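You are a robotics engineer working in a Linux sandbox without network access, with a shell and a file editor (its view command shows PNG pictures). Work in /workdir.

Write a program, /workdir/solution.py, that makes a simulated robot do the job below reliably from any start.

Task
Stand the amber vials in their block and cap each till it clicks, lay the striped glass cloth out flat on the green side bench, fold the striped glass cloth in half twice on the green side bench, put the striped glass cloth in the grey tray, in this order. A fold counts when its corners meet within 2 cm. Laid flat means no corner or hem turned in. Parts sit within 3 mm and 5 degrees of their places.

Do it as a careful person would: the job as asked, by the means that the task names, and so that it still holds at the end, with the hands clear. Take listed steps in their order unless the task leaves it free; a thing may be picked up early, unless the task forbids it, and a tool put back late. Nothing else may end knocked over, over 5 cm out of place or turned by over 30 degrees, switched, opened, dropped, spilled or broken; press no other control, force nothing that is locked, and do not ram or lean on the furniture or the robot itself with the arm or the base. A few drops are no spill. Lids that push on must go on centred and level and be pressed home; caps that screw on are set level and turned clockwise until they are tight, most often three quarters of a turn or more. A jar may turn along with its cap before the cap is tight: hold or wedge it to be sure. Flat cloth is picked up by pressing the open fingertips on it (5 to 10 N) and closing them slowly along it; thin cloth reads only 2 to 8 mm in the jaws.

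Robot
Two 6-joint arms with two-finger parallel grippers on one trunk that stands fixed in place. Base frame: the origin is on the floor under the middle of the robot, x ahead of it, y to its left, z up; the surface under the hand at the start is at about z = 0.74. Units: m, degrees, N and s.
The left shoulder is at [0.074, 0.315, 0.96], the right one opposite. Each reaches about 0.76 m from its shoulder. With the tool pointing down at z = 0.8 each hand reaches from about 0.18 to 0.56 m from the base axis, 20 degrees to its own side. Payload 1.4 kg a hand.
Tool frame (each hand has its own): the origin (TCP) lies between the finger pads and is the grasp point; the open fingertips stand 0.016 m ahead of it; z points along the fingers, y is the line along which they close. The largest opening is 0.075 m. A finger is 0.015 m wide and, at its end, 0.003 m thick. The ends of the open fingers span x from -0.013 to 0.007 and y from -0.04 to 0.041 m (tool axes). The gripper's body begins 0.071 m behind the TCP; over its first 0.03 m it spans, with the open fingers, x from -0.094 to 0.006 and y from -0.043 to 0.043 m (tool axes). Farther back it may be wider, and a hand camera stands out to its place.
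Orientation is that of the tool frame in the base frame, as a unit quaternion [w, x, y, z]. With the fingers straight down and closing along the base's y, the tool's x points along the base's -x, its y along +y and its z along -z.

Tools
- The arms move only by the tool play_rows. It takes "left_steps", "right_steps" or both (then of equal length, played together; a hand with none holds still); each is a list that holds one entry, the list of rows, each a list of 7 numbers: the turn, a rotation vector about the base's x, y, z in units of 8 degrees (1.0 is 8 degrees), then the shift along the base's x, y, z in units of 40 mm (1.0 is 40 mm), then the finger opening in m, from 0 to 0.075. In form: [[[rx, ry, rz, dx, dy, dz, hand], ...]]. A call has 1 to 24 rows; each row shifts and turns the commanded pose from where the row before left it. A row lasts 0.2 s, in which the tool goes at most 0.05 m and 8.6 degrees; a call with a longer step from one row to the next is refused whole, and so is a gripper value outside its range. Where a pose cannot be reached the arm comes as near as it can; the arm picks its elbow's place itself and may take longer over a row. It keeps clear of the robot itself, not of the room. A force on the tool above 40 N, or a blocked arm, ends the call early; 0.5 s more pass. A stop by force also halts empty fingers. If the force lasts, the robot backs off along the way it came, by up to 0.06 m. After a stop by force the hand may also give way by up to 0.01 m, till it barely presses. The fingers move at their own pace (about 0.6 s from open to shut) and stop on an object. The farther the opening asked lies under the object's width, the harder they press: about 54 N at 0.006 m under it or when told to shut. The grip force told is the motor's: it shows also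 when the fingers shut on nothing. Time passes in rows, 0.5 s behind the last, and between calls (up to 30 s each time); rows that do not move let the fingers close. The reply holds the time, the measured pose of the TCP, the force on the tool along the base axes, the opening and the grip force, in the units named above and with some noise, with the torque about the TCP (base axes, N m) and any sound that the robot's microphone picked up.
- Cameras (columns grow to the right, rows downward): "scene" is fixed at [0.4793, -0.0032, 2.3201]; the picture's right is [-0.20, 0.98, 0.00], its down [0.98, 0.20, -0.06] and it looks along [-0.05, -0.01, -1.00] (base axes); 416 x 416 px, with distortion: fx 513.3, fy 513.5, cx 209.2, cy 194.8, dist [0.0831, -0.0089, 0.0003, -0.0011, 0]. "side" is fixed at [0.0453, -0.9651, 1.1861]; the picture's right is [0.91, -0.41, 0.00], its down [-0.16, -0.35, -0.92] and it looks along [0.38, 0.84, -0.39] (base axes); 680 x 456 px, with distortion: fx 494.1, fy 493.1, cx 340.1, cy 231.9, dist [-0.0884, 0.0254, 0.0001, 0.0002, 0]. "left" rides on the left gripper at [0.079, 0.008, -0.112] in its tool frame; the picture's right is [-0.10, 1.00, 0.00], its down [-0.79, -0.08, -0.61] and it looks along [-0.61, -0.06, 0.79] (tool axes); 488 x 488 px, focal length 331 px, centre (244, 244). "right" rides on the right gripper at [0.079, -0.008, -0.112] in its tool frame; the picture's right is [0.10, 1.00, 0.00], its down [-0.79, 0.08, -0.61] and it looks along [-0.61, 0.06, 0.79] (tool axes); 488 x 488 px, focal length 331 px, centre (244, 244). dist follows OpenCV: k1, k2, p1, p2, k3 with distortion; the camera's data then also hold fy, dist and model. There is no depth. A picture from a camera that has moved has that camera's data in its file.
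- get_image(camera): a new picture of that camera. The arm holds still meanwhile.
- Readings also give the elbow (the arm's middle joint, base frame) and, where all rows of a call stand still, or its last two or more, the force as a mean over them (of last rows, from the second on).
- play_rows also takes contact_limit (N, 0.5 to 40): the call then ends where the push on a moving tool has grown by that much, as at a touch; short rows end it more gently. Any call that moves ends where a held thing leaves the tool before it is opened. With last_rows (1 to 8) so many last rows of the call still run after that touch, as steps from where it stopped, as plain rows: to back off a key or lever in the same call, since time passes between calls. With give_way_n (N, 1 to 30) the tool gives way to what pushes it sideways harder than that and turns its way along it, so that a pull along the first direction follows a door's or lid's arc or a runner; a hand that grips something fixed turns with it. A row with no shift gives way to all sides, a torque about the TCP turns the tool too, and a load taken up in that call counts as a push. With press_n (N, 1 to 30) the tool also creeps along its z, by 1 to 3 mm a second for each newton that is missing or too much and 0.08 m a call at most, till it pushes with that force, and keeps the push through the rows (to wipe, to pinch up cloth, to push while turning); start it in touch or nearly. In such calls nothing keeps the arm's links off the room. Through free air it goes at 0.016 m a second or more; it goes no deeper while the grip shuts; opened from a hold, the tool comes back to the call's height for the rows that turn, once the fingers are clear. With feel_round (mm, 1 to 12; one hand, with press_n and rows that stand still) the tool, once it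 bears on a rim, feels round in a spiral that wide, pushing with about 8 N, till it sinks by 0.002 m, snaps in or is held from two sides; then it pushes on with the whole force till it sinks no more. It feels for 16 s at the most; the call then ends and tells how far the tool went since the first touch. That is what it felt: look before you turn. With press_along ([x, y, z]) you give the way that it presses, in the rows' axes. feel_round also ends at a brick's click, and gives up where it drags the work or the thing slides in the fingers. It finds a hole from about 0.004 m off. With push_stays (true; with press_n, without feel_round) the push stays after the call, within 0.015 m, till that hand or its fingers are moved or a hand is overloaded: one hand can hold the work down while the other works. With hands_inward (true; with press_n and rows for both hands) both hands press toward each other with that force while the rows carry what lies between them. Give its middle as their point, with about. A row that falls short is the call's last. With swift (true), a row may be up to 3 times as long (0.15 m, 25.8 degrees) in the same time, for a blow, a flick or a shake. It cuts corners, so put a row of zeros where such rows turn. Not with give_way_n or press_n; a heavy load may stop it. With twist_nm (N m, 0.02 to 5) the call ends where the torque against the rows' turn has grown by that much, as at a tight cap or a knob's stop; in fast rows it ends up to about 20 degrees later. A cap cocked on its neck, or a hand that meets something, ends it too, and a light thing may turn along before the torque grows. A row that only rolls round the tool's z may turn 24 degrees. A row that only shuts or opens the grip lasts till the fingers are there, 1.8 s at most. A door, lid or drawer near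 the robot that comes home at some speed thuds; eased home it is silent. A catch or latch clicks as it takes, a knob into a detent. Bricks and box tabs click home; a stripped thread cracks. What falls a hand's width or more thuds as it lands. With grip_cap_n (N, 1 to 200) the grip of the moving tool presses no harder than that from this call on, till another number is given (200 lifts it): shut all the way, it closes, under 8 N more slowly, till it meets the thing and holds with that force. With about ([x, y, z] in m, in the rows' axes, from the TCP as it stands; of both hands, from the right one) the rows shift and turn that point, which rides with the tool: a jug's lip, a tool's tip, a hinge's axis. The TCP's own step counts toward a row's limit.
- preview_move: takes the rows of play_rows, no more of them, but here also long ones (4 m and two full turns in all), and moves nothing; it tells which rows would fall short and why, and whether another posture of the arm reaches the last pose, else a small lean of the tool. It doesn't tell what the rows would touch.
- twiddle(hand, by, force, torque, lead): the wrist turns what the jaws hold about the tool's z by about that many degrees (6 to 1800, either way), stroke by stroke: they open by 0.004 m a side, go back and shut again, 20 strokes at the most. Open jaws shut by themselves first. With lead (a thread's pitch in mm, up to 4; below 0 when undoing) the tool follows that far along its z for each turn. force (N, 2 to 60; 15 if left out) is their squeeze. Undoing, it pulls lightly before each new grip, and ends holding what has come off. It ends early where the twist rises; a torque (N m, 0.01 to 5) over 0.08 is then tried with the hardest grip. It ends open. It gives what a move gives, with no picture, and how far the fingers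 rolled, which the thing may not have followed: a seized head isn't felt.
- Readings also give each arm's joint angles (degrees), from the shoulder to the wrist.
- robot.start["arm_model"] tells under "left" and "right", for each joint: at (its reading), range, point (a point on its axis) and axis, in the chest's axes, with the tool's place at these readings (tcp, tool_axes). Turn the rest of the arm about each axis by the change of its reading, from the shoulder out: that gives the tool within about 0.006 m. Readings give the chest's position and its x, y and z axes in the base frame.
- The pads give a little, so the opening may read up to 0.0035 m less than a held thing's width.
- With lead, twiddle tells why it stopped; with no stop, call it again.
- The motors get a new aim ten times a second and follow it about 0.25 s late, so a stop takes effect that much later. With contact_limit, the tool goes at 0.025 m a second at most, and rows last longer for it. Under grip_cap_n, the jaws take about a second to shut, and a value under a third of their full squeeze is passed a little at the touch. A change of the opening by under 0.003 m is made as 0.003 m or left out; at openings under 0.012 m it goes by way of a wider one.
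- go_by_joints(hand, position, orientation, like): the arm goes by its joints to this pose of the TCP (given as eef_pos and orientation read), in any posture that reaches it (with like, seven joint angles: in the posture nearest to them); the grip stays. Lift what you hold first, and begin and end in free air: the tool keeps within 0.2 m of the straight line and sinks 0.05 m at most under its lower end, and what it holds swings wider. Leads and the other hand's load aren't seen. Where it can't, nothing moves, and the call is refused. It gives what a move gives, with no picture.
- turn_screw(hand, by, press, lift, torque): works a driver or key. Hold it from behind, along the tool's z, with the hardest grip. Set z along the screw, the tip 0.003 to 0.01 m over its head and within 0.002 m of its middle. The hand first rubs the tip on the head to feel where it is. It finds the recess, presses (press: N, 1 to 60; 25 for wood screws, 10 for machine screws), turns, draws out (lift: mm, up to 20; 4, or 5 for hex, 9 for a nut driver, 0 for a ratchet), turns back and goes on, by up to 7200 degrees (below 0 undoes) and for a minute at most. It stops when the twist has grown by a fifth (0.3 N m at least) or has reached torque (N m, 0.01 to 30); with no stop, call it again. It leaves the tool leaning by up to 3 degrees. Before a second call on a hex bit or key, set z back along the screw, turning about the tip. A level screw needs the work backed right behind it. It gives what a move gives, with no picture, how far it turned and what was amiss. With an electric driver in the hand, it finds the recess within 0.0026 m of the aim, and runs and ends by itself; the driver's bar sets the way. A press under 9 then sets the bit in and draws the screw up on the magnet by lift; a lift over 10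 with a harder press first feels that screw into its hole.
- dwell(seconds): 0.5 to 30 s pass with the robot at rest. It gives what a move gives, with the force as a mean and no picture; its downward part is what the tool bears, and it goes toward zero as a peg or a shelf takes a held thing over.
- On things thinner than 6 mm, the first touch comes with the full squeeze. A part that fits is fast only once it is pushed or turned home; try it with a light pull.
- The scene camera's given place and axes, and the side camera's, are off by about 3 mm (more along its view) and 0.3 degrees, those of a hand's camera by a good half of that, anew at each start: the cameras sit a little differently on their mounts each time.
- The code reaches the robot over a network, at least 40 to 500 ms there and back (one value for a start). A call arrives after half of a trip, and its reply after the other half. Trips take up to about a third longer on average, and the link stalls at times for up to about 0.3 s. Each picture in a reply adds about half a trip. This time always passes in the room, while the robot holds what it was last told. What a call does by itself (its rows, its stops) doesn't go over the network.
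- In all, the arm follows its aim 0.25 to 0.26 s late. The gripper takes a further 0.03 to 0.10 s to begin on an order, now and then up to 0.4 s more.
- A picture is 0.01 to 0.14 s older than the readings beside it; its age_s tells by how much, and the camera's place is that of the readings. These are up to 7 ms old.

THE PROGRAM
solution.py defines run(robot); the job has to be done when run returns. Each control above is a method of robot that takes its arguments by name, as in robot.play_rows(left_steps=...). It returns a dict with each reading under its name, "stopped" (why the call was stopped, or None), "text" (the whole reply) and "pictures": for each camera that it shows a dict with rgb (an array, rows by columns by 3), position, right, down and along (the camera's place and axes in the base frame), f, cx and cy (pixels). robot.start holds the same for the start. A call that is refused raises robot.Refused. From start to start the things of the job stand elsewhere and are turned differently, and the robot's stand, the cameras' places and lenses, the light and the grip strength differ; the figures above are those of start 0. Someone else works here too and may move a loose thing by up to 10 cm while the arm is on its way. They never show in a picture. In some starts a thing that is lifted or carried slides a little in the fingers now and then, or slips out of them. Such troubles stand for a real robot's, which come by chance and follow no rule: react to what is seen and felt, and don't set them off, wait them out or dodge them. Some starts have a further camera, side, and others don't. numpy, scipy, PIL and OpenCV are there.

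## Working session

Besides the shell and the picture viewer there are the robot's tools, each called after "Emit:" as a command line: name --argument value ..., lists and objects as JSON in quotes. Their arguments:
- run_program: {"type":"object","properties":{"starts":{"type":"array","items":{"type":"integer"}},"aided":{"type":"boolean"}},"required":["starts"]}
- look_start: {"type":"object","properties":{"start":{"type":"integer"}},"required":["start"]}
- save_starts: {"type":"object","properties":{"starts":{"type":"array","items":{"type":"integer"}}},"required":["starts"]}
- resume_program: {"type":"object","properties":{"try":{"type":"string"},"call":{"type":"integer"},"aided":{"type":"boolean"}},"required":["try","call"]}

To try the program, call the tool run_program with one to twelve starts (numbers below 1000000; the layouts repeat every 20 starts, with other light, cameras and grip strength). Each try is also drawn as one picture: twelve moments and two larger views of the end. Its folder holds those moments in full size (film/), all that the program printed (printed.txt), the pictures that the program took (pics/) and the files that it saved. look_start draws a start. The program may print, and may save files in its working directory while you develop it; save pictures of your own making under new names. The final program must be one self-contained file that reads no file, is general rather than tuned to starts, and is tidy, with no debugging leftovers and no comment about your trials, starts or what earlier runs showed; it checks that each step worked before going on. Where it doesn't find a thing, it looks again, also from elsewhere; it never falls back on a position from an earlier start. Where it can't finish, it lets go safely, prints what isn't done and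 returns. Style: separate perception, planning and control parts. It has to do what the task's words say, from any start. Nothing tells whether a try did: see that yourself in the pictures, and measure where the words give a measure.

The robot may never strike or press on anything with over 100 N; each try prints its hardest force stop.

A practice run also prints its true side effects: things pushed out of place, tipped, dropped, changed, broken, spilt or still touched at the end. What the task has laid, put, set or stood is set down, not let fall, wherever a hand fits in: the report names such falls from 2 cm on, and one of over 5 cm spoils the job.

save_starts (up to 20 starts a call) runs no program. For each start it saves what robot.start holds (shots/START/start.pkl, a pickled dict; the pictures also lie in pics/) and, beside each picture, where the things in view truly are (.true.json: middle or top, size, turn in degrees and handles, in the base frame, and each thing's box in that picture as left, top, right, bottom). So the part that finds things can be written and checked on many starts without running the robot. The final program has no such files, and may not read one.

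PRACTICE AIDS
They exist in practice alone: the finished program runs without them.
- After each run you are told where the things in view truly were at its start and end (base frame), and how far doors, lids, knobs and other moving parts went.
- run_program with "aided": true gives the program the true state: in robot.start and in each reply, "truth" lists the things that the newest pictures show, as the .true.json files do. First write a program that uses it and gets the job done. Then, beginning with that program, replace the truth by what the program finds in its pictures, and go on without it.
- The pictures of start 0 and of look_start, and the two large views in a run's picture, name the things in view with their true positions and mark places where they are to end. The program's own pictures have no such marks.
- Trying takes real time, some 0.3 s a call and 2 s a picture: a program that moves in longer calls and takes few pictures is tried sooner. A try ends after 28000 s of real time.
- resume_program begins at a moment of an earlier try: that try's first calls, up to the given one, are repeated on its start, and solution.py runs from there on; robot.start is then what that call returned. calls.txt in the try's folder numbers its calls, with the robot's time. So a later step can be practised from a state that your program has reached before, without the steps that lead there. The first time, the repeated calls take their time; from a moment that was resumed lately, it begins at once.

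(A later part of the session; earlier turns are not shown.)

```bash
cd /workdir; grep -n "class Nip" -A60 src_023/c_uplan.py | head -120; grep -n "def nip" -A32 src_023/d_ucloth.py; grep -n "def fold_across" -A40 src_023/e_ucloth.py; grep -n "^OPT" -A4 src_023/e_ucloth.py
```

```text
107:class Nip:
108-    """A grip on all layers at an edge: one fingertip pins them, and the other sweeps the edge up against it."""
109-
110-    def __init__(self, model, edge, inward, thickness, wide):
111-        self.wide, self.depth, self.inward = wide, wide - OPT["margin"], inward
112-        heading = nearest_heading(model, edge, bearing(inward) + 90)
113-        self.sense = np.sign(inward @ direction(heading + 90))
114-        middle = edge + (self.depth - wide / 2) * inward + thickness / 2 * UP
115-        roll = self.sense * np.degrees(np.arcsin(thickness / wide))
116-        places = [bench_place(model, point, heading, roll=roll) for point in (middle, middle + wide / 2 * inward)]
117-        self.place = None if any(place is None for place in places) else vec(*middle, *max(places, key=lambda place: place[4])[3:])
118-
119-
120-def plan_turnover(start, end, lean):
121-    """Places for carrying an end of the cloth over onto the other end, the fingers coming to point back at the crease."""
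122-    return [start + share * (end - start) + (0, 0, height, 0, 0, share * lean)
123-            for share, height in zip((0.25, 0.5, 0.75, 0.92, 1), np.r_[OPT["apex"] * vec(0.63, 1, 0.67), 0.042, 0.011])]
124-
125-
126-def plan_lay(end, way, top, run, lean=0.0):
127-    """Places for laying what hangs from this height, as the fingertips go so far along the way to the end.
128-
129-    The path is shallowest where the cloth touches down, so that its hem trails and does not curl under."""
130-    roll = lean * np.sign(np.cross(way, direction(end[3]))[2])
131-    return [shifted(end, height * UP - back * way) + (0, 0, 0, 0, 0, share * roll) for back, height, share in
132-            ((run, top, 0), (0.55 * run + 0.014, 0.64 * top + 0.01, 0), (0.03, 0.027, 0.9), (0, 0.008 + 0.0002 * lean, 1))]
133-
134-
135-def exact_pose(place):
136-    R = tool_axes(*place[3:])
137-    return place[:3] - R @ TIP, R
138-
139-
140-def arm_gap(models, places):
141-    """The least distance between the two arms with the fingertips at these places or close over them."""
142-    gaps = []
143-    for height in (0.0, 0.06):
144-        left, right = (models[h].balls(*exact_pose(shifted(places[h], height * UP))) for h in HANDS)
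145-        gaps.append((np.linalg.norm(left[:, None, :3] - right[:, :3], axis=2) - left[:, 3:] - right[:, 3]).min())
146-    return min(gaps)
147-
148-
149-# =====================================================================================================
150-# Planning: where to take the cloth next in order to spread it
151-# =====================================================================================================
152-
153-class Grasp:
154-    """Tips of the cloth to be pinched, {hand: tip}. For a long edge, side is 1 if the cloth lies beyond it, else -1."""
155-
156-    def __init__(self, merit, tips, side=0):
157-        self.merit, self.tips, self.side = merit, tips, side
158-
159-    def turn(self, hand):
160-        """How far the hand must turn, after the pinch, for the cloth to hang untwisted from left to right."""
161-        tip, across = self.tips[hand], self.tips[other(hand)].point - self.tips[hand].point
162-        return wrap(-90 * SIDE[hand] - bearing(tip.long if self.side and tip.is_corner() and tip.long @ across > 0 else across))
163-
164-
165-def tip_pairs(seen):
166-    return [dict(left=a, right=b) for a in seen.tips for b in seen.tips if a.point[1] - b.point[1] > 0.2]
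167-
100:    def nip(self, hand, nip):
101-        if nip.place is None:
102-            raise Trouble("the cloth's edge is out of reach")
103-        self.park(other(hand))
104-        self.pinch({hand: nip.place}, nip.wide, OPT["press"], (nip.wide / 2 + 0.005) * nip.inward)
105-
106-    def smooth_out(self, hands, wide):
107-        """Lets go of cloth that is held just over the bench, and draws out the pleat that the pinch made."""
108-        places = {h: bench_place(self.arms.model[h], at_height(self.place(h), BENCH_Z), *self.angles[h][:2]) for h in hands}
109-        if any(place is None for place in places.values()):
110-            return self.release(*hands)
111-        self.through([self.over(places, 0.008)], 0.06)
112-        self.rub(places, 0.0, wide, 5.0)
113-
114-    def release(self, *hands):
115-        """Opens the fingers and draws them back."""
116-        arms = self.arms
117-        arms.send({h: [(*arms.told[h], opening) for opening in (0.008, 0.016, 0.025)] for h in hands})
118-        arms.through([{h: moved(arms.model[h], arms.goal[h], 0.02 * UP - 0.035 * arms.goal[h][1][:, 2]) for h in hands}], speed=0.1)
278:    def fold_across(self, quad):
279-        """Nips the end of the doubled cloth that is farther from the folding hand, and lays it on the other end."""
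280-        tips, hand, side = self.tips, self.folder, SIDE[self.folder]
281-        (edge, inward), (hem, back) = quad.end(-side, OPT["share"]), quad.end(side, OPT["share"])
282-        nip = Nip(self.models[hand], edge, inward, OPT["thick"], OPT["nip"])
283-        tips.nip(hand, nip)
284-        start = shifted(nip.place, nip.wide / 2 * inward)
285-        end = vec(*(hem + nip.depth * back), start[3] + wrap(bearing(-back) - bearing(inward)), start[4], 0)
286-        mark_places({0: nip.place, 1: end}); note("  nip", np.round(edge * 1e3), np.round(hem * 1e3), np.round(start, 3), np.round(end, 3))
287-        path = [{hand: place} for place in plan_turnover(start, end, -nip.sense * OPT["lean"])]
288-        tips.carry(*path[:2], speed=0.12)
289-        truth("turned", hand)
290-        tips.carry(*path[2:], speed=0.1)
291-        self.arms.settle(hand, within=0.002)
292-        truth("laid", hand); note("  at", np.round((tips.tip(hand) - end[:3]) * 1e3))
293-        if OPT["sweep"]:
294-            self.arms.send({hand: [(*self.arms.told[hand], opening) for opening in (0.008, 0.016)]})
295-            tips.through([{hand: moved(self.models[hand], self.arms.goal[hand], 0.004 * UP - (nip.depth + 0.005) * back)}], 0.06)
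296-        tips.release(hand)
297-
298-    def stow(self, quad):
299-        """Nips the folded cloth by its last crease and draws it over the tray's rim into the tray."""
300-        tips, tray = self.tips, self.survey.tray
301-        self.tray.find()
302-        nip = Nip(self.models["right"], *quad.end(-SIDE[self.folder]), OPT["stow_thick"], OPT["stow_nip"])
303-        tips.nip("right", nip)
304-        mark_places({0: nip.place})
305-        heading, tilt = np.degrees(tray.pose[2]) - 90, nip.place[4]
306-        path = [vec(*tray.placed((-nip.sense * along, -0.008, BENCH_Z + height)), heading, tilt, nip.sense * roll)
307-                for along, height, roll in ((-0.2, 0.26, 0), (-0.2, 0.225, 0), (-0.09, 0.17, 0), (0, 0.09, 10), (0.12 - nip.depth, 0.022, 15))]
308-        tips.carry({"right": shifted(tips.place("right"), 0.08 * nip.inward + 0.24 * UP)}, {"right": path[0]}, speed=0.12)
309-        truth("carried", "right")
310-        tips.carry(*[{"right": place} for place in path[1:]], speed=0.1)
311-        truth("laid", "right")
312-        tips.release("right")
313-
314-    def let_go(self):
315-        """After a step that did not work: lays down what is held, and frees the hands."""
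316-        arms, tips = self.arms, self.tips
317-        holders, shut = [hand for hand in HANDS if tips.holds(hand)], [hand for hand in HANDS if arms.jaws[hand] == 0]
318-        try:
7:OPT = dict(press=8.0, margin=0.01, nip=0.055, thick=0.003, share=0.5, lean=35, apex=0.15, sweep=0, stow_nip=0.06, stow_thick=0.007,
8-           lean1=22, wide1=0.05)
9-
10-
11-class Mover:
```

```bash
cd /workdir; cat src/a_geom.py; cat src/c_plan.py; cat dev/dry.py
```

```text
import copy
from functools import cached_property

import cv2
import numpy as np
from scipy import ndimage
from scipy.optimize import least_squares, linear_sum_assignment
from scipy.spatial.transform import Rotation

# =====================================================================================================
# Geometry and kinematics
# =====================================================================================================

HANDS = ("left", "right")
BENCH_Z = 0.74
OPEN = 0.075
UP = np.array([0.0, 0.0, 1.0])
DOWN = np.diag([-1.0, 1.0, -1.0])
MOST_ELBOW_BEND = 144.0

# The balls (x, y, z, radius in mm) round the upper arm, the forearm, the wrist and the hand that the arms keep apart.
ARM_BALLS = (((41, 0, 156, 50), (13, -1, 250, 62)),
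             ((-32, 50, 21, 42), (-19, -68, 40, 20), (-56, -1, 139, 45), (-47, -51, 254, 11)),
             ((12, 0, 11, 56), (-45, -2, 70, 46)),
             ((-25, -27, -117, 4), (-38, 4, -118, 5), (98, -11, -112, 11), (-122, 51, -59, 2), (-63, -29, -93, 16),
              (-44, -20, 25, 21)))


def vec(*values):
    return np.array(values, float)


def unit(v):
    v = np.asarray(v, float)
    return v / max(np.linalg.norm(v), 1e-12)


def unit_rows(rows):
    return rows / np.maximum(np.linalg.norm(rows, axis=1, keepdims=True), 1e-12)


def norm(v):
    return float(np.linalg.norm(v))


def at_height(p, z):
    return vec(p[0], p[1], z)


def rot(v):
    return cv2.Rodrigues(np.asarray(v, float))[0]


def rotvec(R):
    return Rotation.from_matrix(R).as_rotvec()


def wrap(degrees):
    return (degrees + 180.0) % 360.0 - 180.0


def bearing(v):
    return float(np.degrees(np.arctan2(v[1], v[0])))


def direction(degrees):
    return vec(np.cos(np.radians(degrees)), np.sin(np.radians(degrees)), 0.0)


def tool_axes(heading, tilt=0.0, roll=0.0):
    """Fingers down, swung by tilt toward the heading (where the hand camera looks), rolled about the heading."""
    h, t, r = np.radians([heading, tilt, roll])
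    return rot([0, 0, h]) @ rot([r, 0, 0]) @ rot([0, -t, 0]) @ DOWN


class Kinematics:
    """One arm's joint chain, from the arm model that the robot reports."""

    def __init__(self, model, chest):
        used = [0, 1, 3, 4, 5, 6]
        points = np.array(model["point"], float)[used] + chest
        axes = np.array([unit(model["axis"][i]) for i in used])
        tcp, R = np.array(model["tcp"], float) + chest, np.array(model["tool_axes"], float).T
        for j, angle in enumerate(np.radians(np.array(model["at"])[used])):
            back = rot(-angle * axes[j])
            points[j + 1:] = points[j] + (points[j + 1:] - points[j]) @ back.T
            axes[j + 1:] = axes[j + 1:] @ back.T
            tcp, R = points[j] + back @ (tcp - points[j]), back @ R
        self.points, self.axes, self.tcp, self.R = points, np.round(axes), tcp, np.round(R)
        self.limits = np.radians(np.array(model["range"], float)[used])
        self.limits[2, 1] = np.radians(MOST_ELBOW_BEND)
        self.base = points[0, :2]
        self.wrist = vec(points[5, 0], points[0, 1], points[5, 2])
        self.wrist_in_tool = self.R.T @ (self.wrist - tcp)

    def chain(self, q):
        """Joint points, joint axes, TCP and tool axes at joint angles q (radians)."""
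        R, shift = np.eye(3), np.zeros(3)
        points, axes = np.empty((6, 3)), np.empty((6, 3))
        for j in range(6):
            points[j], axes[j] = R @ self.points[j] + shift, R @ self.axes[j]
            R = R @ rot(q[j] * self.axes[j])
            shift = points[j] - R @ self.points[j]
        return points, axes, R @ self.tcp + shift, R @ self.R

    def forward(self, q):
        return self.chain(q)[2:]

    def solve(self, p, R, offsets=0.0):
        """Joint angles for a tool pose, and how far (degrees) the tightest joint stays inside its range."""
        P = self.points
        wrist = p + R @ self.wrist_in_tool
        out = wrist[:2] - self.base
        swing = np.arctan2(out[1], out[0])
        local = rot([0, 0, -swing]) @ R
        pitch = np.arctan2(local[0, 2], local[2, 2]) % (2 * np.pi)
        yaw = np.arccos(np.clip(local[1, 2] * self.R[1, 2], -1, 1))
        rest = (rot([0, pitch, 0]) @ rot(yaw * self.axes[4])).T @ local @ self.R.T
        roll = np.arctan2(rest[0, 2], rest[0, 0])
        last = self.wrist[2] - P[3, 2]
        r = np.hypot(*out) - (P[1, 0] - P[0, 0]) - last * np.sin(pitch)
        z = wrist[2] - P[1, 2] - last * np.cos(pitch)
        upper, fore = P[2, 2] - P[1, 2], np.hypot(*(P[3] - P[2])[[0, 2]])
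        cosine = (r * r + z * z - upper ** 2 - fore ** 2) / (2 * upper * fore)
        bend = np.arccos(np.clip(cosine, -1, 1))
        shoulder = np.arctan2(r, z) - np.arctan2(fore * np.sin(bend), upper + fore * np.cos(bend))
        elbow = bend - np.arctan2(*(P[3] - P[2])[[0, 2]])
        q = vec(swing * self.axes[0, 2], shoulder, elbow, pitch - shoulder - elbow, yaw, roll)
        read = q - offsets
        margin = min((read - self.limits[:, 0]).min(), (self.limits[:, 1] - read).min(), (bend - 0.2) / 2)
        return q, float(np.degrees(margin)) - 100 * max(cosine - 1, 0)

    def balls(self, p, R):
        """The arm at this tool pose as balls (x, y, z, radius)."""
        q = self.solve(p, R)[0]
        points, turn, frames = self.chain(q)[0], rot(q[0] * self.axes[0]), []
        for j in (1, 2, 3):
            turn = turn @ rot(q[j] * self.axes[j])
            frames.append((points[j], turn))
        return np.vstack([np.column_stack([origin + balls[:, :3] @ axes.T, balls[:, 3]])
                          for (origin, axes), link in zip(frames + [(p, R)], ARM_BALLS) for balls in [np.array(link) / 1000]])

    def radial(self, p):
        return bearing(np.asarray(p)[:2] - self.base)

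    def distance(self, p):
        return norm(np.asarray(p)[:2] - self.base)


class ArmModel(Kinematics):
    """Kinematics with what calibration finds: joint offsets, sag, the camera's seat and the error at mid-reach."""

    USUAL = np.r_[np.radians([0, -0.3, 0.8, 0, 0, 0, 0.45, 0.15]), np.zeros(9)]
    SPREAD = np.r_[np.radians([0.6, 0.5, 0.8, 2.0, 2.0, 2.0, 0.25, 0.15]), 0.0018, 0.0018, 0.0025, [0.003] * 3,
                   [0.002] * 3]

    def __init__(self, start, hand):
        super().__init__(start["arm_model"][hand], np.array(start["chest position"], float))
        picture, model = start["pictures"][hand], start["arm_model"][hand]
        tool = Rotation.from_matrix(np.array(model["tool_axes"], float).T).as_matrix()
        camera = Rotation.from_matrix(np.column_stack([picture[k] for k in ("right", "down", "along")])).as_matrix()
        self.seat = tool.T @ (np.array(picture["position"]) - start[hand + "_eef_pos"]), tool.T @ camera
        self.errors = self.USUAL.copy()
        self.middle = vec(self.base[0] + 0.39, self.base[1], 0.8)
        self.middle_joints, self.shifts = self.solve(self.middle, DOWN)[0], {}

    def shift(self):
        """The offset of the whole arm with which its error at mid-reach is the calibrated one."""
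        key, q = self.errors[:8].tobytes(), self.middle_joints
        if key not in self.shifts:
            self.shifts = {key: self.middle - self.forward(q + self.deviation(q))[0]}
        return self.shifts[key] + self.errors[14:]

    def deviation(self, q):
        e = self.errors
        return e[:6] + vec(0, e[6] * (np.sin(q[1]) - 0.6), 0, e[7] * np.tanh(4 * np.sin(q[1:4].sum())), 0, 0)

    def pose(self, q):
        """The tool's true pose at the joint readings q."""
        p, R = self.forward(q + self.deviation(q))
        return p + self.shift(), R

    def joints(self, p, R):
        """The joint readings at which the tool truly has this pose."""
        q = self.solve(p - self.shift(), R)[0]
        return q - self.deviation(q - self.deviation(q))

    def margin(self, p, R):
        """How far (degrees) the arm stays inside its joints' ranges and away from the trunk."""
        x, y, z = p - 0.245 * R[:, 2]
        off_trunk = np.hypot(x, max(abs(y) - 0.08, 0)) - 0.17 + 2 * max(z - 1.15, 0)
        return min(self.solve(p - self.shift(), R, self.errors[:6])[1], 200 * off_trunk)

    def true_seat(self):
        return self.seat[0] + self.seat[1] @ self.errors[8:11], self.seat[1] @ rot(self.errors[11:14])

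    def camera(self, p, R):
        position, axes = self.true_seat()
        return p + R @ position, R @ axes


FINGERTIPS = np.array([[0.004, -0.0395, 0.0139], [0.004, 0.0395, 0.0139]])


def gripper_slabs(opening):
    """The fingers and the gripper's body as convex pieces of eight corners each, in the tool's axes."""
    fin = [(0.016, -0.007, 0.003), (-0.004, -0.024, 0.009), (-0.026, -0.05, 0.017), (-0.045, -0.094, 0.028),
           (-0.058, -0.094, 0.028)]
    slabs = [[(x, side * (opening / 2 + y), z) for z, far, thick in pair for x in (0.007, far) for y in (0, thick)]
             for pair in zip(fin, fin[1:]) for side in (-1, 1)]
    for zs, half in (((-0.056, -0.068), opening / 2 + 0.028), ((-0.068, -0.085), 0.048)):
        slabs.append([(x, y, z) for z in zs for x in (0.007, -0.094) for y in (-half, half)])
    return np.array(slabs)


# =====================================================================================================
# Planning: paths, views and grips
# =====================================================================================================

def line(model, start, end, count):
    """Poses from start to end: straight where the arm can, else by way of its joints."""
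    (p0, R0), (p1, R1) = start, end
    turn, parts = rotvec(R1 @ R0.T), np.arange(1, count + 1) / count
    poses = [(p0 + (p1 - p0) * s, rot(turn * s) @ R0) for s in parts]
    if min(model.margin(p, R) for p, R in poses) < min(model.margin(p0, R0), model.margin(p1, R1), 1.5) - 0.2:
        q0, q1 = model.joints(p0, R0), model.joints(p1, R1)
        poses = [model.pose(q0 + (q1 - q0) * s) for s in parts]
    return poses


def plan_rows(models, poses, jaws, stations, speed, turn_speed=38.0):
    """One (position, axes, opening) per row and hand, from the present poses through the stations."""
    hands = [h for h in HANDS if any(h in station for station in stations)]
    tracks, jaws = {h: [] for h in hands}, dict(jaws)
    for station in stations:
        goals = {h: (np.asarray(station[h][0], float), station[h][1]) if h in station else poses[h] for h in hands}
        jaws.update({h: station[h][2] for h in station if len(station[h]) > 2})
        count = 1
        while True:
            lines = {h: line(models[h], poses[h], goals[h], count) for h in hands}
            excess = max(max(norm(b[0] - a[0]) / speed, np.degrees(norm(rotvec(b[1] @ a[1].T))) / turn_speed)
                         for h in hands for a, b in zip([poses[h]] + lines[h], lines[h])) / 0.2
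            if excess <= 1.0 or count > 200:
                break
            count = max(count + 1, int(np.ceil(count * excess)))
        for h in hands:
            tracks[h] += [(p, R, jaws[h]) for p, R in lines[h]]
        poses = goals
    return tracks


def lookout(model, outward, heading):
    """A high pose near the arm's base, turned this many degrees to the arm's own side."""
    side = np.sign(model.base[1])
    return at_height(model.base, 1.0) + 0.22 * direction(side * outward), tool_axes(side * heading, 5)


def gaze(model, target, distance, turn=0.0, tilt=0.0, row=120):
    """A pose from which the hand camera sees the target clear of the fingers, as near to the wishes as the arm gets."""
    sight = model.seat[1] @ unit([0, (row - 244) / 331, 1])
    options = [(abs(t - tilt) + 0.3 * abs(a - turn), t, a) for t in range(-20, 61, 4) for a in turn + np.arange(-90, 91, 15)]
    for _, t, a in sorted(options):
        R = tool_axes(model.radial(target) + a, t)
        p = target - R @ (distance * sight + model.seat[0])
        if p[2] > BENCH_Z + 0.10 and model.margin(p, R) > 3 and model.distance(p) > 0.17:
            return p, R
    return None


def hand_cloud(model, opening):
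    """Points on the fingers, the gripper's body, the wrist and the camera, in the tool's axes."""
    corners = gripper_slabs(opening).reshape(-1, 2, 2, 2, 3)
    steps = [np.array([(1 - s, s) for s in np.linspace(0, 1, n)]) for n in (4, 5, 2)]
    points = np.einsum("ai,bj,ck,nijkx->nabcx", *steps, corners).reshape(-1, 3)
    wrist = [circle(0.036, 10)[0] + (0, 0, z) for z in (-0.1, -0.13, -0.16)]
    camera = model.seat[0] + np.array(np.meshgrid(*[(-0.013, 0.013)] * 3)).reshape(3, -1).T
    rod = np.linspace(model.seat[0], (0.02, 0, model.seat[0][2]), 5) + (0, 0, 0.008)
    return np.vstack([points, *wrist, camera, rod])


class Room:
    """What a hand must keep clear of: posts (x, y, radius, top) on the bench, and the wall behind it."""

    def __init__(self, posts, survey):
        self.posts, self.wall = np.array(posts, float).reshape(-1, 4), survey.bench.pose[0] + BENCH_DEPTH
        self.on_bench = lambda spot: survey.ends[0] + 0.06 < spot[1] < survey.ends[1] - 0.06

    def clearance(self, points):
        beside = np.linalg.norm(points[:, None, :2] - self.posts[:, :2], axis=2) - self.posts[:, 2]
        return min(np.maximum(beside, 2 * (points[:, 2:] - self.posts[:, 3])).min(initial=1.0), self.wall - points[:, 0].max())


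class Grip:
    """How an upright part is held: the tool's tilt, and the part's foot in the tool's axes."""

    def __init__(self, kind, tilt):
        sine, cosine = np.sin(np.radians(tilt)), np.cos(np.radians(tilt))
        point = vec(-0.002, 0, 0.007) if kind is VIAL else vec(0.0005, 0, 0.0105)
        height = 0.035 if kind is VIAL else 0.002 + 0.0055 * cosine + 0.0065 * abs(sine)
        self.kind, self.tilt, self.foot = kind, tilt, point + height * vec(sine, 0, cosine)
        self.wide, self.loose = 2 * kind.radius + 0.016, 2 * kind.radius + 0.007

    def pose(self, foot, heading):
        R = tool_axes(heading, self.tilt)
        return foot - R @ self.foot, R

    def placed(self, tool):
        """Foot and axis of the part when the tool has this pose."""
        return tool[0] + tool[1] @ self.foot, tool[1] @ tool_axes(0, self.tilt)[2]

    def see(self, view):
        """Measures how the part sits in the fingers. Tells whether it was made out."""
        (p, R), (foot, axis), kind = view.tool, self.placed(view.tool), self.kind
        best = kind.fit(view, foot, axis, R, (0.0012, 0.0005, 0.0005, 0.006))
        if best[2] < 0.7:
            pivot = p + R @ vec(0, 0, 0.009)
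            tries = [(pivot + turn @ (foot - pivot) + R @ shift, turn @ axis)
                     for turn in (rot(lean * R[:, 1]) for lean in (0, -0.2, 0.2, -0.4, 0.4))
                     for shift in ((0, 0, 0), (0, 0, 0.005), (0, 0, 0.01), (-0.005, 0, 0), (0.005, 0, 0))]
            slid = max((kind.fit(view, *start, R, (0.003, 0.0005, 0.003, 0.1)) for start in tries), key=lambda fit: fit[2])
            best = slid if slid[2] > best[2] + 0.25 else best
        note("  held", (R.T @ (best[0] - p) - self.foot) * 1e3, "lean %.1f" % np.degrees(np.cross(axis, best[1]) @ R[:, 1]), "%.2f" % best[2])
        if best[2] > 0.45:
            axis = R.T @ best[1]
            self.foot, self.tilt = R.T @ (best[0] - p), float(np.degrees(np.arctan2(-axis[0], -axis[2])))
        view.hide(kind.hull(*self.placed(view.tool)), 3)
        return best[2] > 0.45

    def best_heading(self, model, foot, opening, room, across=None):
        """(cost, heading) of the best way to hold the hand at a part that stands here, if given across the block."""
        cloud, best = hand_cloud(model, opening), (np.inf, None)
        wish, most, space = (model.radial(foot), 130, 0.012) if across is None else (across, 40, 0.006)
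        for turn in sorted(range(-most, most + 1, 10), key=abs):
            p, R = self.pose(foot, wish + turn)
            cost = 0.01 * abs(turn)
            margin = min(model.margin(p + z * UP, R) for z in (0.0, 0.085))
            if cost < best[0] and margin > 1.5:
                points = p + cloud @ R.T
                gap = min(room.clearance(points), points[cloud[:, 2] < -0.05, 2].min() - BENCH_Z - 0.004)
                best = min(best, (cost + max(6 - margin, 0) / 3 + (3 * max(1 - gap / space, 0)) ** 2, wish + turn))
        return best


def plan_pick(model, kind, source, room, target, across):
    """(cost, grip, heading) for taking a part so that it can also be put on the target, if there is one."""
    best = (np.inf, None, None)
    for tilt in (5, 0, 10, 15, -5, 20, -10, 25, 30, -15, 35, -20, 40, 45, 50):
        grip, cost = Grip(kind, tilt), abs(tilt - 3) / 15
        if cost < best[0]:
            take, heading = grip.best_heading(model, source, grip.wide, room)
            if target is not None and cost + take < best[0]:
                cost += grip.best_heading(model, target, grip.loose, room, across)[0]
            if cost + take < best[0]:
                best = (cost + take, grip, heading)
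    return best


def free_spot(model, grip, room):
    """(foot, heading) for setting a held part down within easy reach and apart from everything."""
    spots = [at_height(model.base, BENCH_Z) + r * direction(a) for r in np.arange(0.26, 0.5, 0.03) for a in range(-50, 51, 8)]
    spots = [(max(0.06 - room.clearance(spot[None] - UP), 0) * 100 + abs(model.distance(spot) - 0.36) * 10, tuple(spot))
             for spot in spots if spot[0] > room.wall - BENCH_DEPTH + 0.05 and room.on_bench(spot)]
    options = [(cost + best[0], spot, best[1]) for cost, spot in sorted(spots)[:12]
               for best in [grip.best_heading(model, vec(*spot), grip.wide, room)] if best[1] is not None]
    return (vec(*min(options)[1]), min(options)[2]) if options else None
# kinematic dry run of the cloth primitives with a painted cloth
exec(open('/workdir/dev/rp.py').read())
import json,traceback
def truth(*a): pass
def show(*a): pass
def mark_places(*a): pass
exec(open('/workdir/dev/keep.py').read())
def gap(P,o): return keep(M,P)
def vary(*a): pass
def closed(*a): pass
CAL=pickle.load(open('/workdir/runs/016_start4/cal.pkl','rb'))
class Bot:
    class Refused(Exception): pass
    def __init__(s):
        s.start=CAL['start']; s.r=dict(s.start); s.r['t']=0; s.M={h:ArmModel(s.start,h) for h in HANDS}; s.poly=None; s.W=None; s.bad=[]; s.taut=.55; globals()['M']=s.M; s.gap=(999,''); s.trunk=(999,''); s.lean=0
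    def play_rows(s,**k):
        r=s.r=dict(s.r,stopped=None,text=''); tr={}
        for h in HANDS:
            if h+'_steps' not in k: continue
            tr[h]=[]
            w,x,y,z=r[h+'_orientation']; Rm=Rotation.from_quat([x,y,z,w]).as_matrix(); p=np.array(r[h+'_eef_pos'])
            for row in k[h+'_steps'][0]:
                p=p+np.array(row[3:6])*.04; Rm=rot(np.radians(np.array(row[:3])*8))@Rm
                tr[h].append((p,Rm))
                if s.M[h].solve(p,Rm)[1]<-.3: s.bad.append((h,np.round(p,2).tolist(),round(s.M[h].solve(p,Rm)[1],1)))
            x,y,z,w=Rotation.from_matrix(Rm).as_quat(); r[h+'_orientation']=[w,x,y,z]; r[h+'_eef_pos']=p; r[h+'_opening']=max(row[6],.004)
        n=len(next(iter(tr.values())))
        for i in list(range(0,n,2))+[n-1]:
            P={h:tr[h][i] if h in tr else (np.array(r[h+'_eef_pos']),Rotation.from_quat(np.roll(r[h+'_orientation'],-1)).as_matrix()) for h in HANDS}
            g=gap(P,max(r['left_opening'],r['right_opening'])); who='@'+'/'.join('%s%d'%(f.name[:4],f.lineno) for f in traceback.extract_stack() if 'e_ucloth' in f.filename)[-16:]+':%d/%d'%(i,n)
            s.gap=min(s.gap,(g[0],g[1]+who))
            for p,Rm in P.values():
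                b=p-.245*Rm[:,2]; s.trunk=min(s.trunk,(int(1e3*np.hypot(b[0],max(abs(b[1])-.08,0))),who)); s.lean=max(s.lean,int(np.degrees(np.arccos(-Rm[2,2]))))
        r['t']+=.2*len(next(v for n,v in k.items() if 'steps' in n)[0])+.8
        return r
    def go_by_joints(s,**k): return s.r
    def get_image(s,camera):
        A=s.W.arms; m=A.model[camera]; p,Rm=A.read(camera); ax=Rm@m.seat[1]
        pic=dict(rgb=np.full((488,488,3),(110,150,118),np.uint8),position=p+Rm@m.seat[0],right=ax[:,0],down=ax[:,1],along=ax[:,2],f=331,cx=244,cy=244)
        v=HandView(pic,m,.075); (c,sx,sy,psi)=s.poly
        P=v.on_plane(np.stack(np.meshgrid(np.arange(488),np.arange(488)),-1),.742)-c; P=P@rot([0,0,np.radians(psi)]); ins=(abs(P[...,0])<sx/2)&(abs(P[...,1])<sy/2)
        pic['rgb'][ins]=(200,190,180); pic['rgb'][ins&((P[...,0]+sx/2)%.056<.009)]=(160,50,45)
        return dict(s.r,pictures={camera:pic})
def setup(k):
    T=json.load(open(glob.glob('/workdir/shots/%d/**/*scene*.true.json'%k,recursive=True)[0])); T=T if isinstance(T,list) else T.get('things',T)
    g=lambda n:[t for t in T if n in t['name']][-1]; c=lambda t:np.array(t.get('centre',t.get('top')))
    B=Bot(); W=B.W=Workplace(B); S=W.survey=Survey(W.models); b,t=g('block'),g('tray')
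    turn=lambda t:np.radians(([v for n,v in t.items() if 'turn' in n or 'yaw' in n][0]+90+90)%180-90)
    S.bench.put((c(b)[0]-.2,0,0)); S.block.put((*c(b)[:2],turn(b))); S.tray.put((*c(t)[:2],turn(t))); S.ends=(c(b)[1]-1.06,c(b)[1]+.32)
    Mover.find=lambda s:None
    return B,W,ClothWork(W)
def attempt(B,name,f):
    B.bad=[]; t=B.r['t']; B.gap=(999,''); B.trunk=(999,''); B.lean=0
    try: f(); res=''
    except Trouble as e: res='TROUBLE %s'%e
    except Exception: res=traceback.format_exc()[-600:]
    return ' %s %ds g%d%s t%d%s l%d %s%s'%(name,B.r['t']-t,*(B.gap if B.gap[0]<12 else (B.gap[0],'')),*(B.trunk if B.trunk[0]<195 else (B.trunk[0],'')),B.lean,res,B.bad[:1] or '')
if __name__=='__main__':
  for k in [int(a) for a in sys.argv[1:]]:
    B,W,C=setup(k); out=[]
    def lookq(c,sx,sy,psi=0): B.poly=(c,sx,sy,psi); return Quad(C.look())
    ap=C.tips.apart; C.tips.apart=lambda:min(ap(),B.taut)
    def act(kind,c,sx,sy,taut=9,side=0):
        m=lookq(c,sx,sy).seen; B.taut=taut
        G=single_grasps(m,W.models,held[-1]) if kind=='hang' else far_grasps(m) if kind=='pair' else [g for g in edge_grasps(m) if g.side==side]
        ch=plan_grasp(W.models,C.room(),G,[],.028)
        if ch is None: raise Trouble('no grasp %d'%len(G))
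        held.append(C.hang(ch[1],.045) if kind=='hang' else C.spread_by(*ch,.045)); B.taut=9
    out.append(attempt(B,'room',C.make_room)); held=[None]
    if not os.environ.get('FOLDS'):
        out.append(attempt(B,'hang',lambda:act('hang',C.spot(),.18,.4)))
        out.append(attempt(B,'diag',lambda:act('pair',C.spot(),.336,.474,.55)))
        for n in (1,-1): out.append(attempt(B,'edge%d'%n,lambda:act('edge',C.spot(),.336,.474,.43,n)))
    out.append(attempt(B,'f1',lambda:C.fold_lengthwise(lookq(C.spot(),.336,.474))))
    mid=vec(max(C.edge+.03,.3)+.07,C.centre[1],.74)
    out.append(attempt(B,'draw',lambda:C.draw_out(lookq(mid,.168,.44))))
    out.append(attempt(B,'f2',lambda:C.fold_across(lookq(mid,.168,.474))))
    e=at_height(C.tips.place('right'),.74); mid=vec(e[0],max(C.tray.rim()[:,1].max()+.13,-.2)+.09,.74)
    for roll in (42,56):
        OPT.update(roll=roll)
        out.append(attempt(B,'again',lambda:(C.lift_packet(lookq(mid,.168,.237)),C.lay_packet(.225,0,25))))
    out.append(attempt(B,'stow',lambda:C.stow(lookq(mid,.168,.237))))
    out.append(attempt(B,'back',lambda:(C.tray.put_back(),C.block.put_back())))
    print(k,'edge %.2f mid %.2f'%(C.edge,C.centre[1]),'|'.join(out),flush=True)
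```

```bash
cd /workdir; sed -n 1,175p src/b_survey.py; cat dev/t_mid.py; cat dev/maps.py; cat dev/t_q1.py; cat dev/ed.py
```

```text
# =====================================================================================================
# Perception: the bench, the block and the tray, and the arms' calibration on them
# =====================================================================================================

BENCH_DEPTH = 0.60
BLOCK_SIZE, BLOCK_TOP, HOLE_PITCH, HOLE_RADIUS = (0.0525, 0.1724), BENCH_Z + 0.022, 0.0418, 0.0128
TRAY_SIZE, TRAY_FOOT, TRAY_TOP = (0.320, 0.250), (0.3127, 0.2447), BENCH_Z + 0.030
WHOLE_BENCH = Plan((0.05, -1.0), (1.0, 1.1), 0.004)


def circle(radius, count=32):
    normals = np.array([direction(a) for a in np.arange(count) * 360.0 / count])
    return radius * normals, normals


def rectangle(size, z, step, trim):
    """Points along the sides of a rectangle, short of its corners, with their outward normals."""
    points, normals = [], []
    for angle in (0, 90, 180, 270):
        out, half = direction(angle), size[1 - angle // 90 % 2] / 2 - trim
        for along in np.linspace(-half, half, int(2 * half / step) + 2):
            points.append(out * size[angle // 90 % 2] / 2 + direction(angle + 90) * along + z * UP)
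            normals.append(out)
    return np.array(points), np.array(normals)


class Landmark:
    """A thing of known outline that lies on the bench at pose (x, y, yaw in radians).

    Its rise is how much higher than that it lay in the last picture that it was fitted to."""

    def __init__(self, parts, spread):
        """Each part: points, normals, whether it is a hole, and its side (1 or -1: seen only from outside or inside)."""
        self.points, self.normals = (np.vstack([part[i] for part in parts]) for i in (0, 1))
        self.holes, self.sides = (np.concatenate([np.full(len(part[0]), part[i]) for part in parts]) for i in (2, 3))
        self.pose, self.expected, self.spread, self.rise = None, None, vec(*spread), 0.0

    def put(self, pose):
        self.pose, self.expected = vec(*pose), vec(*pose)

    def placed(self, points, pose=None):
        x, y, yaw, rise = (*self.pose, self.rise) if pose is None else pose
        return np.asarray(points, float) @ rot([0, 0, yaw]).T + (x, y, rise)

    def covers(self, points, size, margin):
        local = (np.asarray(points, float)[..., :2] - self.pose[:2]) @ rot([0, 0, self.pose[2]])[:2, :2]
        return np.all(np.abs(local) < np.array(size) / 2 + margin, axis=-1)

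    def outline(self, view):
        """Numbers, points and normals of the part of the outline that faces this camera."""
        points, normals = self.placed(self.points), self.normals @ rot([0, 0, self.pose[2]]).T
        offsets = points - view.position
        near = (offsets @ view.axes[:, 2] > 0.05) & (np.linalg.norm(offsets, axis=1) < view.range)
        shown = np.nonzero(near & (self.sides * np.sum(offsets * normals, axis=1) <= 0))[0]
        return shown, points[shown], normals[shown]

    def sight(self, view, reach):
        shown, points, normals = self.outline(view)
        pixels, across, found = trace_edges(view, view.green, points, normals, reach)
        holes = self.holes[shown]
        pixels[holes], _, found[holes] = trace_edges(view, [view.light], points[holes], normals[holes], reach)
        return self.points[shown[found]], pixels[found], across[found]

    def misfit(self, view, sighting, pose=None):
        points, pixels, across = sighting
        return np.sum((view.project(self.placed(points, pose)) - pixels) * across, axis=1)

    def agreement(self, view):
        """What share of the outline in view lies on an edge."""
        shown = np.sum(sample(view.clear, view.project(self.outline(view)[1])) > 0.99)
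        return np.sum(np.abs(self.misfit(view, self.sight(view, 2))) < 1.2) / max(shown, 30)

    def follow(self, view, reaches=(6, 3, 2), rise=1e-5):
        """Fits the pose to this one picture, and the rise within about the given one. Tells how well they then agree."""
        for reach in reaches:
            sighting, before, spread = self.sight(view, reach), vec(*self.pose, 0), vec(0.01, 0.01, 0.01, rise)
            fit = least_squares(lambda pose: np.r_[self.misfit(view, sighting, pose), (pose - before) / spread],
                                vec(*self.pose, self.rise), loss="soft_l1", f_scale=0.5, x_scale=0.001).x
            self.pose, self.rise = fit[:3], fit[3]
        return self.agreement(view)


def make_bench():
    along = np.arange(-1.1, 1.1, 0.02)[:, None] * vec(0, 1, 0) + BENCH_Z * UP
    return Landmark([(along + vec(x, 0, 0), np.tile(vec(way, 0, 0), (len(along), 1)), False, 0)
                     for x, way in ((0.0, 1), (BENCH_DEPTH, -1))], (0.015, 0.001, 0.0005))


def hole_centres():
    return np.array([vec(0, (i - 1.5) * HOLE_PITCH, BLOCK_TOP) for i in range(4)])


def make_block():
    rim, normals = circle(HOLE_RADIUS, 16)
    return Landmark([(*rectangle(BLOCK_SIZE, BLOCK_TOP, 0.006, 0.004), False, 0)]
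                    + [(rim + centre, normals, True, 0) for centre in hole_centres()], (0.012, 0.012, 0.1))


def make_tray():
    return Landmark([(*rectangle(TRAY_SIZE, TRAY_TOP, 0.012, 0.025), False, -1),
                     (*rectangle(TRAY_FOOT, BENCH_Z, 0.012, 0.025), False, 1)], (0.012, 0.012, 0.1))


def find_bench_edge(view):
    """x of the bench's near edge: the place where a strip as deep as the bench is greenest."""
    profile = np.nansum(greenness(view, WHOLE_BENCH.pixels(view, BENCH_Z)) > 0.5, axis=1).astype(float)
    depth = int(round(BENCH_DEPTH / WHOLE_BENCH.cell))
    strips = np.convolve(np.minimum(profile, 60), np.ones(depth), "valid")
    return WHOLE_BENCH.point((np.argmax(strips) - 0.5, 0))[0] if strips.max() > 40 * depth else None


def find_bench_ends(views, near):
    """The lowest and the highest y at which the pictures show the bench."""
    plan = Plan((near + 0.05, -1.2), (near + BENCH_DEPTH - 0.05, 1.3), 0.01)
    bare = np.any([greenness(view, plan.pixels(view, BENCH_Z)) > 0.6 for view in views], axis=0)
    return plan.xy[0, np.nonzero(largest(ndimage.binary_opening(bare, iterations=3)).any(axis=0))[0][[0, -1]], 1]


def find_box(view, size, z, yaws):
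    """Best match, as (score, pose), for a rectangle of this size that is not green and has bare bench round it."""
    plan, pixels = WHOLE_BENCH, WHOLE_BENCH.pixels(view, z)
    level = greenness(view, pixels)
    lit = np.clip((sample(view.light, pixels) - view.bench_light + 1.0) / 0.5, 0, 1)
    bare = np.nan_to_num(np.clip(2 * level - 0.9, -0.5, 0.5)).astype(np.float32)
    solid = np.where(bare < 0, -bare * lit * (sample(view.red, pixels) < 0.3), -bare).astype(np.float32)
    reach = int(0.7 * np.hypot(*size) / plan.cell)
    offsets = np.stack(np.mgrid[-reach:reach + 1, -reach:reach + 1], axis=-1) * plan.cell
    best = (0.0, None)
    for yaw in np.radians(yaws):
        beyond = (np.abs(offsets @ rot([0, 0, yaw])[:2, :2]) - np.array(size) / 2).max(axis=-1)
        inside, ring = beyond < 0, (beyond > 0.002) & (beyond < 0.14 * max(size))
        score = sum(cv2.filter2D(image, -1, (kernel / kernel.sum()).astype(np.float32), borderType=cv2.BORDER_CONSTANT)
                    for image, kernel in ((solid, inside), (bare, ring)))
        peak = np.unravel_index(score.argmax(), score.shape)
        if score[peak] > best[0]:
            best = (float(score[peak]), vec(*plan.point(peak)[:2], yaw))
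    return best


class Survey:
    """The landmarks, and the arms' errors with which the hand cameras see them at the same places from everywhere."""

    PLAY = np.radians(0.12)

    def __init__(self, models):
        self.models, self.views, self.tips, self.ends = models, [], {}, None
        self.bench, self.block, self.tray = make_bench(), make_block(), make_tray()

    def landmarks(self):
        return [mark for mark in (self.bench, self.block, self.tray) if mark.pose is not None]

    def views_of(self, hand):
        return [view for view in self.views if view.model is self.models[hand]]

    def align_wrist(self, hand):
        """A first guess: the wrist offsets with which the landmarks' outlines part green from not green."""
        model = self.models[hand]
        grid = np.radians(np.stack(np.meshgrid(*[np.linspace(-6, 6, 11)] * 3), axis=-1).reshape(-1, 3))
        score = -np.sum(grid ** 2, axis=1) * 500
        for view in self.views_of(hand):
            level = np.where(view.clear > 0, np.clip(view.green / view.bench_green, 0, 1) - 0.5, 0)
            level = np.pad(cv2.GaussianBlur(level.astype(np.float32), (0, 0), 4), 1)
            cameras = []
            for joint in (3, 4, 5):
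                model.errors[joint] += 0.01
                cameras.append(model.camera(*model.pose(view.joints)))
                model.errors[joint] -= 0.01
            for mark in self.landmarks():
                shown, points, normals = mark.outline(view)
                for way in (-1, 1):
                    probes = (points + way * 0.008 * normals)[~mark.holes[shown]]
                    base = view.project(probes)
                    slopes = np.array([view.project(probes, camera) - base for camera in cameras]) / 0.01
exec(open('/workdir/dev/rp.py').read())
import re
from scipy.signal import find_peaks
def C(l): return np.array(eval(re.search(r'\[\[.*\]\]',l).group(0)),float)
ims=[]
for run in sys.argv[1:]:
  for d in sorted(glob.glob('/workdir/runs/%s_start*'%run)):
    T=open(d+'/note.txt',errors='ignore').read().split('\n')
    if not any(l.startswith('FOLD 1') for l in T) or not os.path.exists(d+'/looks.pkl'): continue
    W,R=replayed(d); L=R.L; on=False; LK={k['n']:k for k in pickle.load(open(d+'/looks.pkl','rb'))}
    for l in T:
        if l.startswith('T look') and '[[' in l: last=C(l); n0=int(l.split()[3])
        if l.startswith('FOLD 1'): on=True
        if on and l.startswith('  midline'): mid=np.array(eval(l[10:]))
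        if on and l.startswith('TROUBLE'): on=False
        if on and l.startswith('T turned') and '[[' in l:
            on=False; up=C(l); b=last; k=LK[n0]; W.survey.tray.pose=k['tray']; W.survey.block.pose=k['block']
            m=ClothMap([R.view(n,W.models) for n in k['ns']],W.survey)
            E=np.c_[mid/1e3,[.74,.74]]; left=unit(E[0]-E[1]); ahead=np.cross(left,UP)
            for lf,h in ((1,'left'),(0,'right')):
                near=b[:,0]<b[:,0].mean(); lft=b[:,1]>b[:,1].mean()
                i=[q for q in range(4) if near[q] and lft[q]==lf][0]; j=[q for q in range(4) if not near[q] and lft[q]==lf][0]
                c=E[1-lf]-.02*SIDE[h]*left; s=np.arange(-.2,.2,.0005)
                prof=np.mean([m.at(m.red,c+u*left+s[:,None]*ahead) for u in (-.006,0,.006)],0)
                pk=find_peaks(ndimage.gaussian_filter1d(prof,4),height=.15,distance=30)[0]
                st=s[pk]*1e3; cs=st[np.argmin(abs(st))]+(-4.5 if i in(0,3) else 4.5)
                print(d[-3:],h[0],'c%d'%i,'near-far z %4d'%(up[i,2]-up[j,2]),'aim-material %5.1f'%-cs,'stripes',np.round(st).astype(int),'span',np.round(m.span(c,ahead)*1e3))
# maps.py RUN...: caches the cloth maps that follow the folds and the stow in dev/cache
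exec(open('/workdir/dev/rp.py').read())
os.makedirs('/workdir/dev/cache',exist_ok=True)
for run in sys.argv[1:]:
  for d in sorted(glob.glob('/workdir/runs/%s_start*'%run)):
    T=open(d+'/note.txt',errors='ignore').read().split('\n')
    if not any(l.startswith('FOLD 1') for l in T) or not os.path.exists(d+'/looks.pkl'): continue
    W,R=replayed(d); on=None; LK={k['n']:k for k in pickle.load(open(d+'/looks.pkl','rb'))}
    for l in T:
        if l.startswith(('FOLD 1','FOLD 2','STOW')): on=l[:6].replace(' ','').strip('{')[:5]
        if on and l.startswith('TROUBLE'): on=None
        if on and l.startswith('T look') and '[[' in l:
            n=int(l.split()[3]); k=LK[n]; W.survey.tray.pose=k['tray']; W.survey.block.pose=k['block']
            V=[R.view(n,W.models) for n in k['ns']]; m=ClothMap(V,W.survey,in_tray=on.startswith('STOW')); st=dict(m.__dict__,survey=None)
            pickle.dump((st,k['C']),open('/workdir/dev/cache/%s_%s_%s_%d.pkl'%(on,run,d[-3:],n),'wb')); on=None
exec(open('/workdir/dev/rp.py').read())
out=[]
for f in sorted(glob.glob('/workdir/dev/cache/%s*'%sys.argv[1])):
    st,C=pickle.load(open(f,'rb')); m=ClothMap.__new__(ClothMap); m.__dict__.update(st); q=Quad(m); C=C*1e3
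    pairs=((0,1),(3,2))+(((0,3),(1,2),(0,2),(1,3)) if sys.argv[1]!='FOLD1' else ())
    e=max(norm(C[i]-C[j]) for i,j in pairs); e2=max(norm((C[i]-C[j])[:2]) for i,j in pairs)
    a,b=m.span(q.centre,q.left); W=[np.ptp(m.span(q.centre+u*q.left,q.ahead)) for u in (b-.02,b-.06,(a+b)/2,a+.06,a+.02)]
    c,d=m.span(q.centre,q.ahead); S=np.array([m.span(q.centre+u*q.ahead,q.left) for u in (c+.02,(c+d)/2,d-.02)])
    out.append((e,'%s e %3d %3d W %s L %s skew %s size %s m %s b%d d%d'%(f.split('/')[-1][10:-4],e,e2,np.round(np.array(W)*1e3).astype(int),np.round(np.ptp(S,axis=1)*1e3).astype(int),np.round((S[2]-S[0])*1e3).astype(int),np.round(np.array(q.size)*1e3).astype(int),np.round(q.matches[2:],2),q.bulge*1e3,q.dent*1e3)))
for e,s in sorted(out): print(s)
# tiny editing helpers
class F:
    def __init__(s,p): s.p='/workdir/'+p; s.s=open(s.p).read()
    def sub(s,a,b):
        assert s.s.count(a)>=1,a
        s.s=s.s.replace(a,b); return s
    def between(s,a,b,new):
        i=s.s.index(a); j=s.s.index(b,i) if b else len(s.s); s.s=s.s[:i]+new+s.s[j:]; return s
    def __enter__(s): return s
    def __exit__(s,t,*a):
        if t is None: open(s.p,'w').write(s.s)
```

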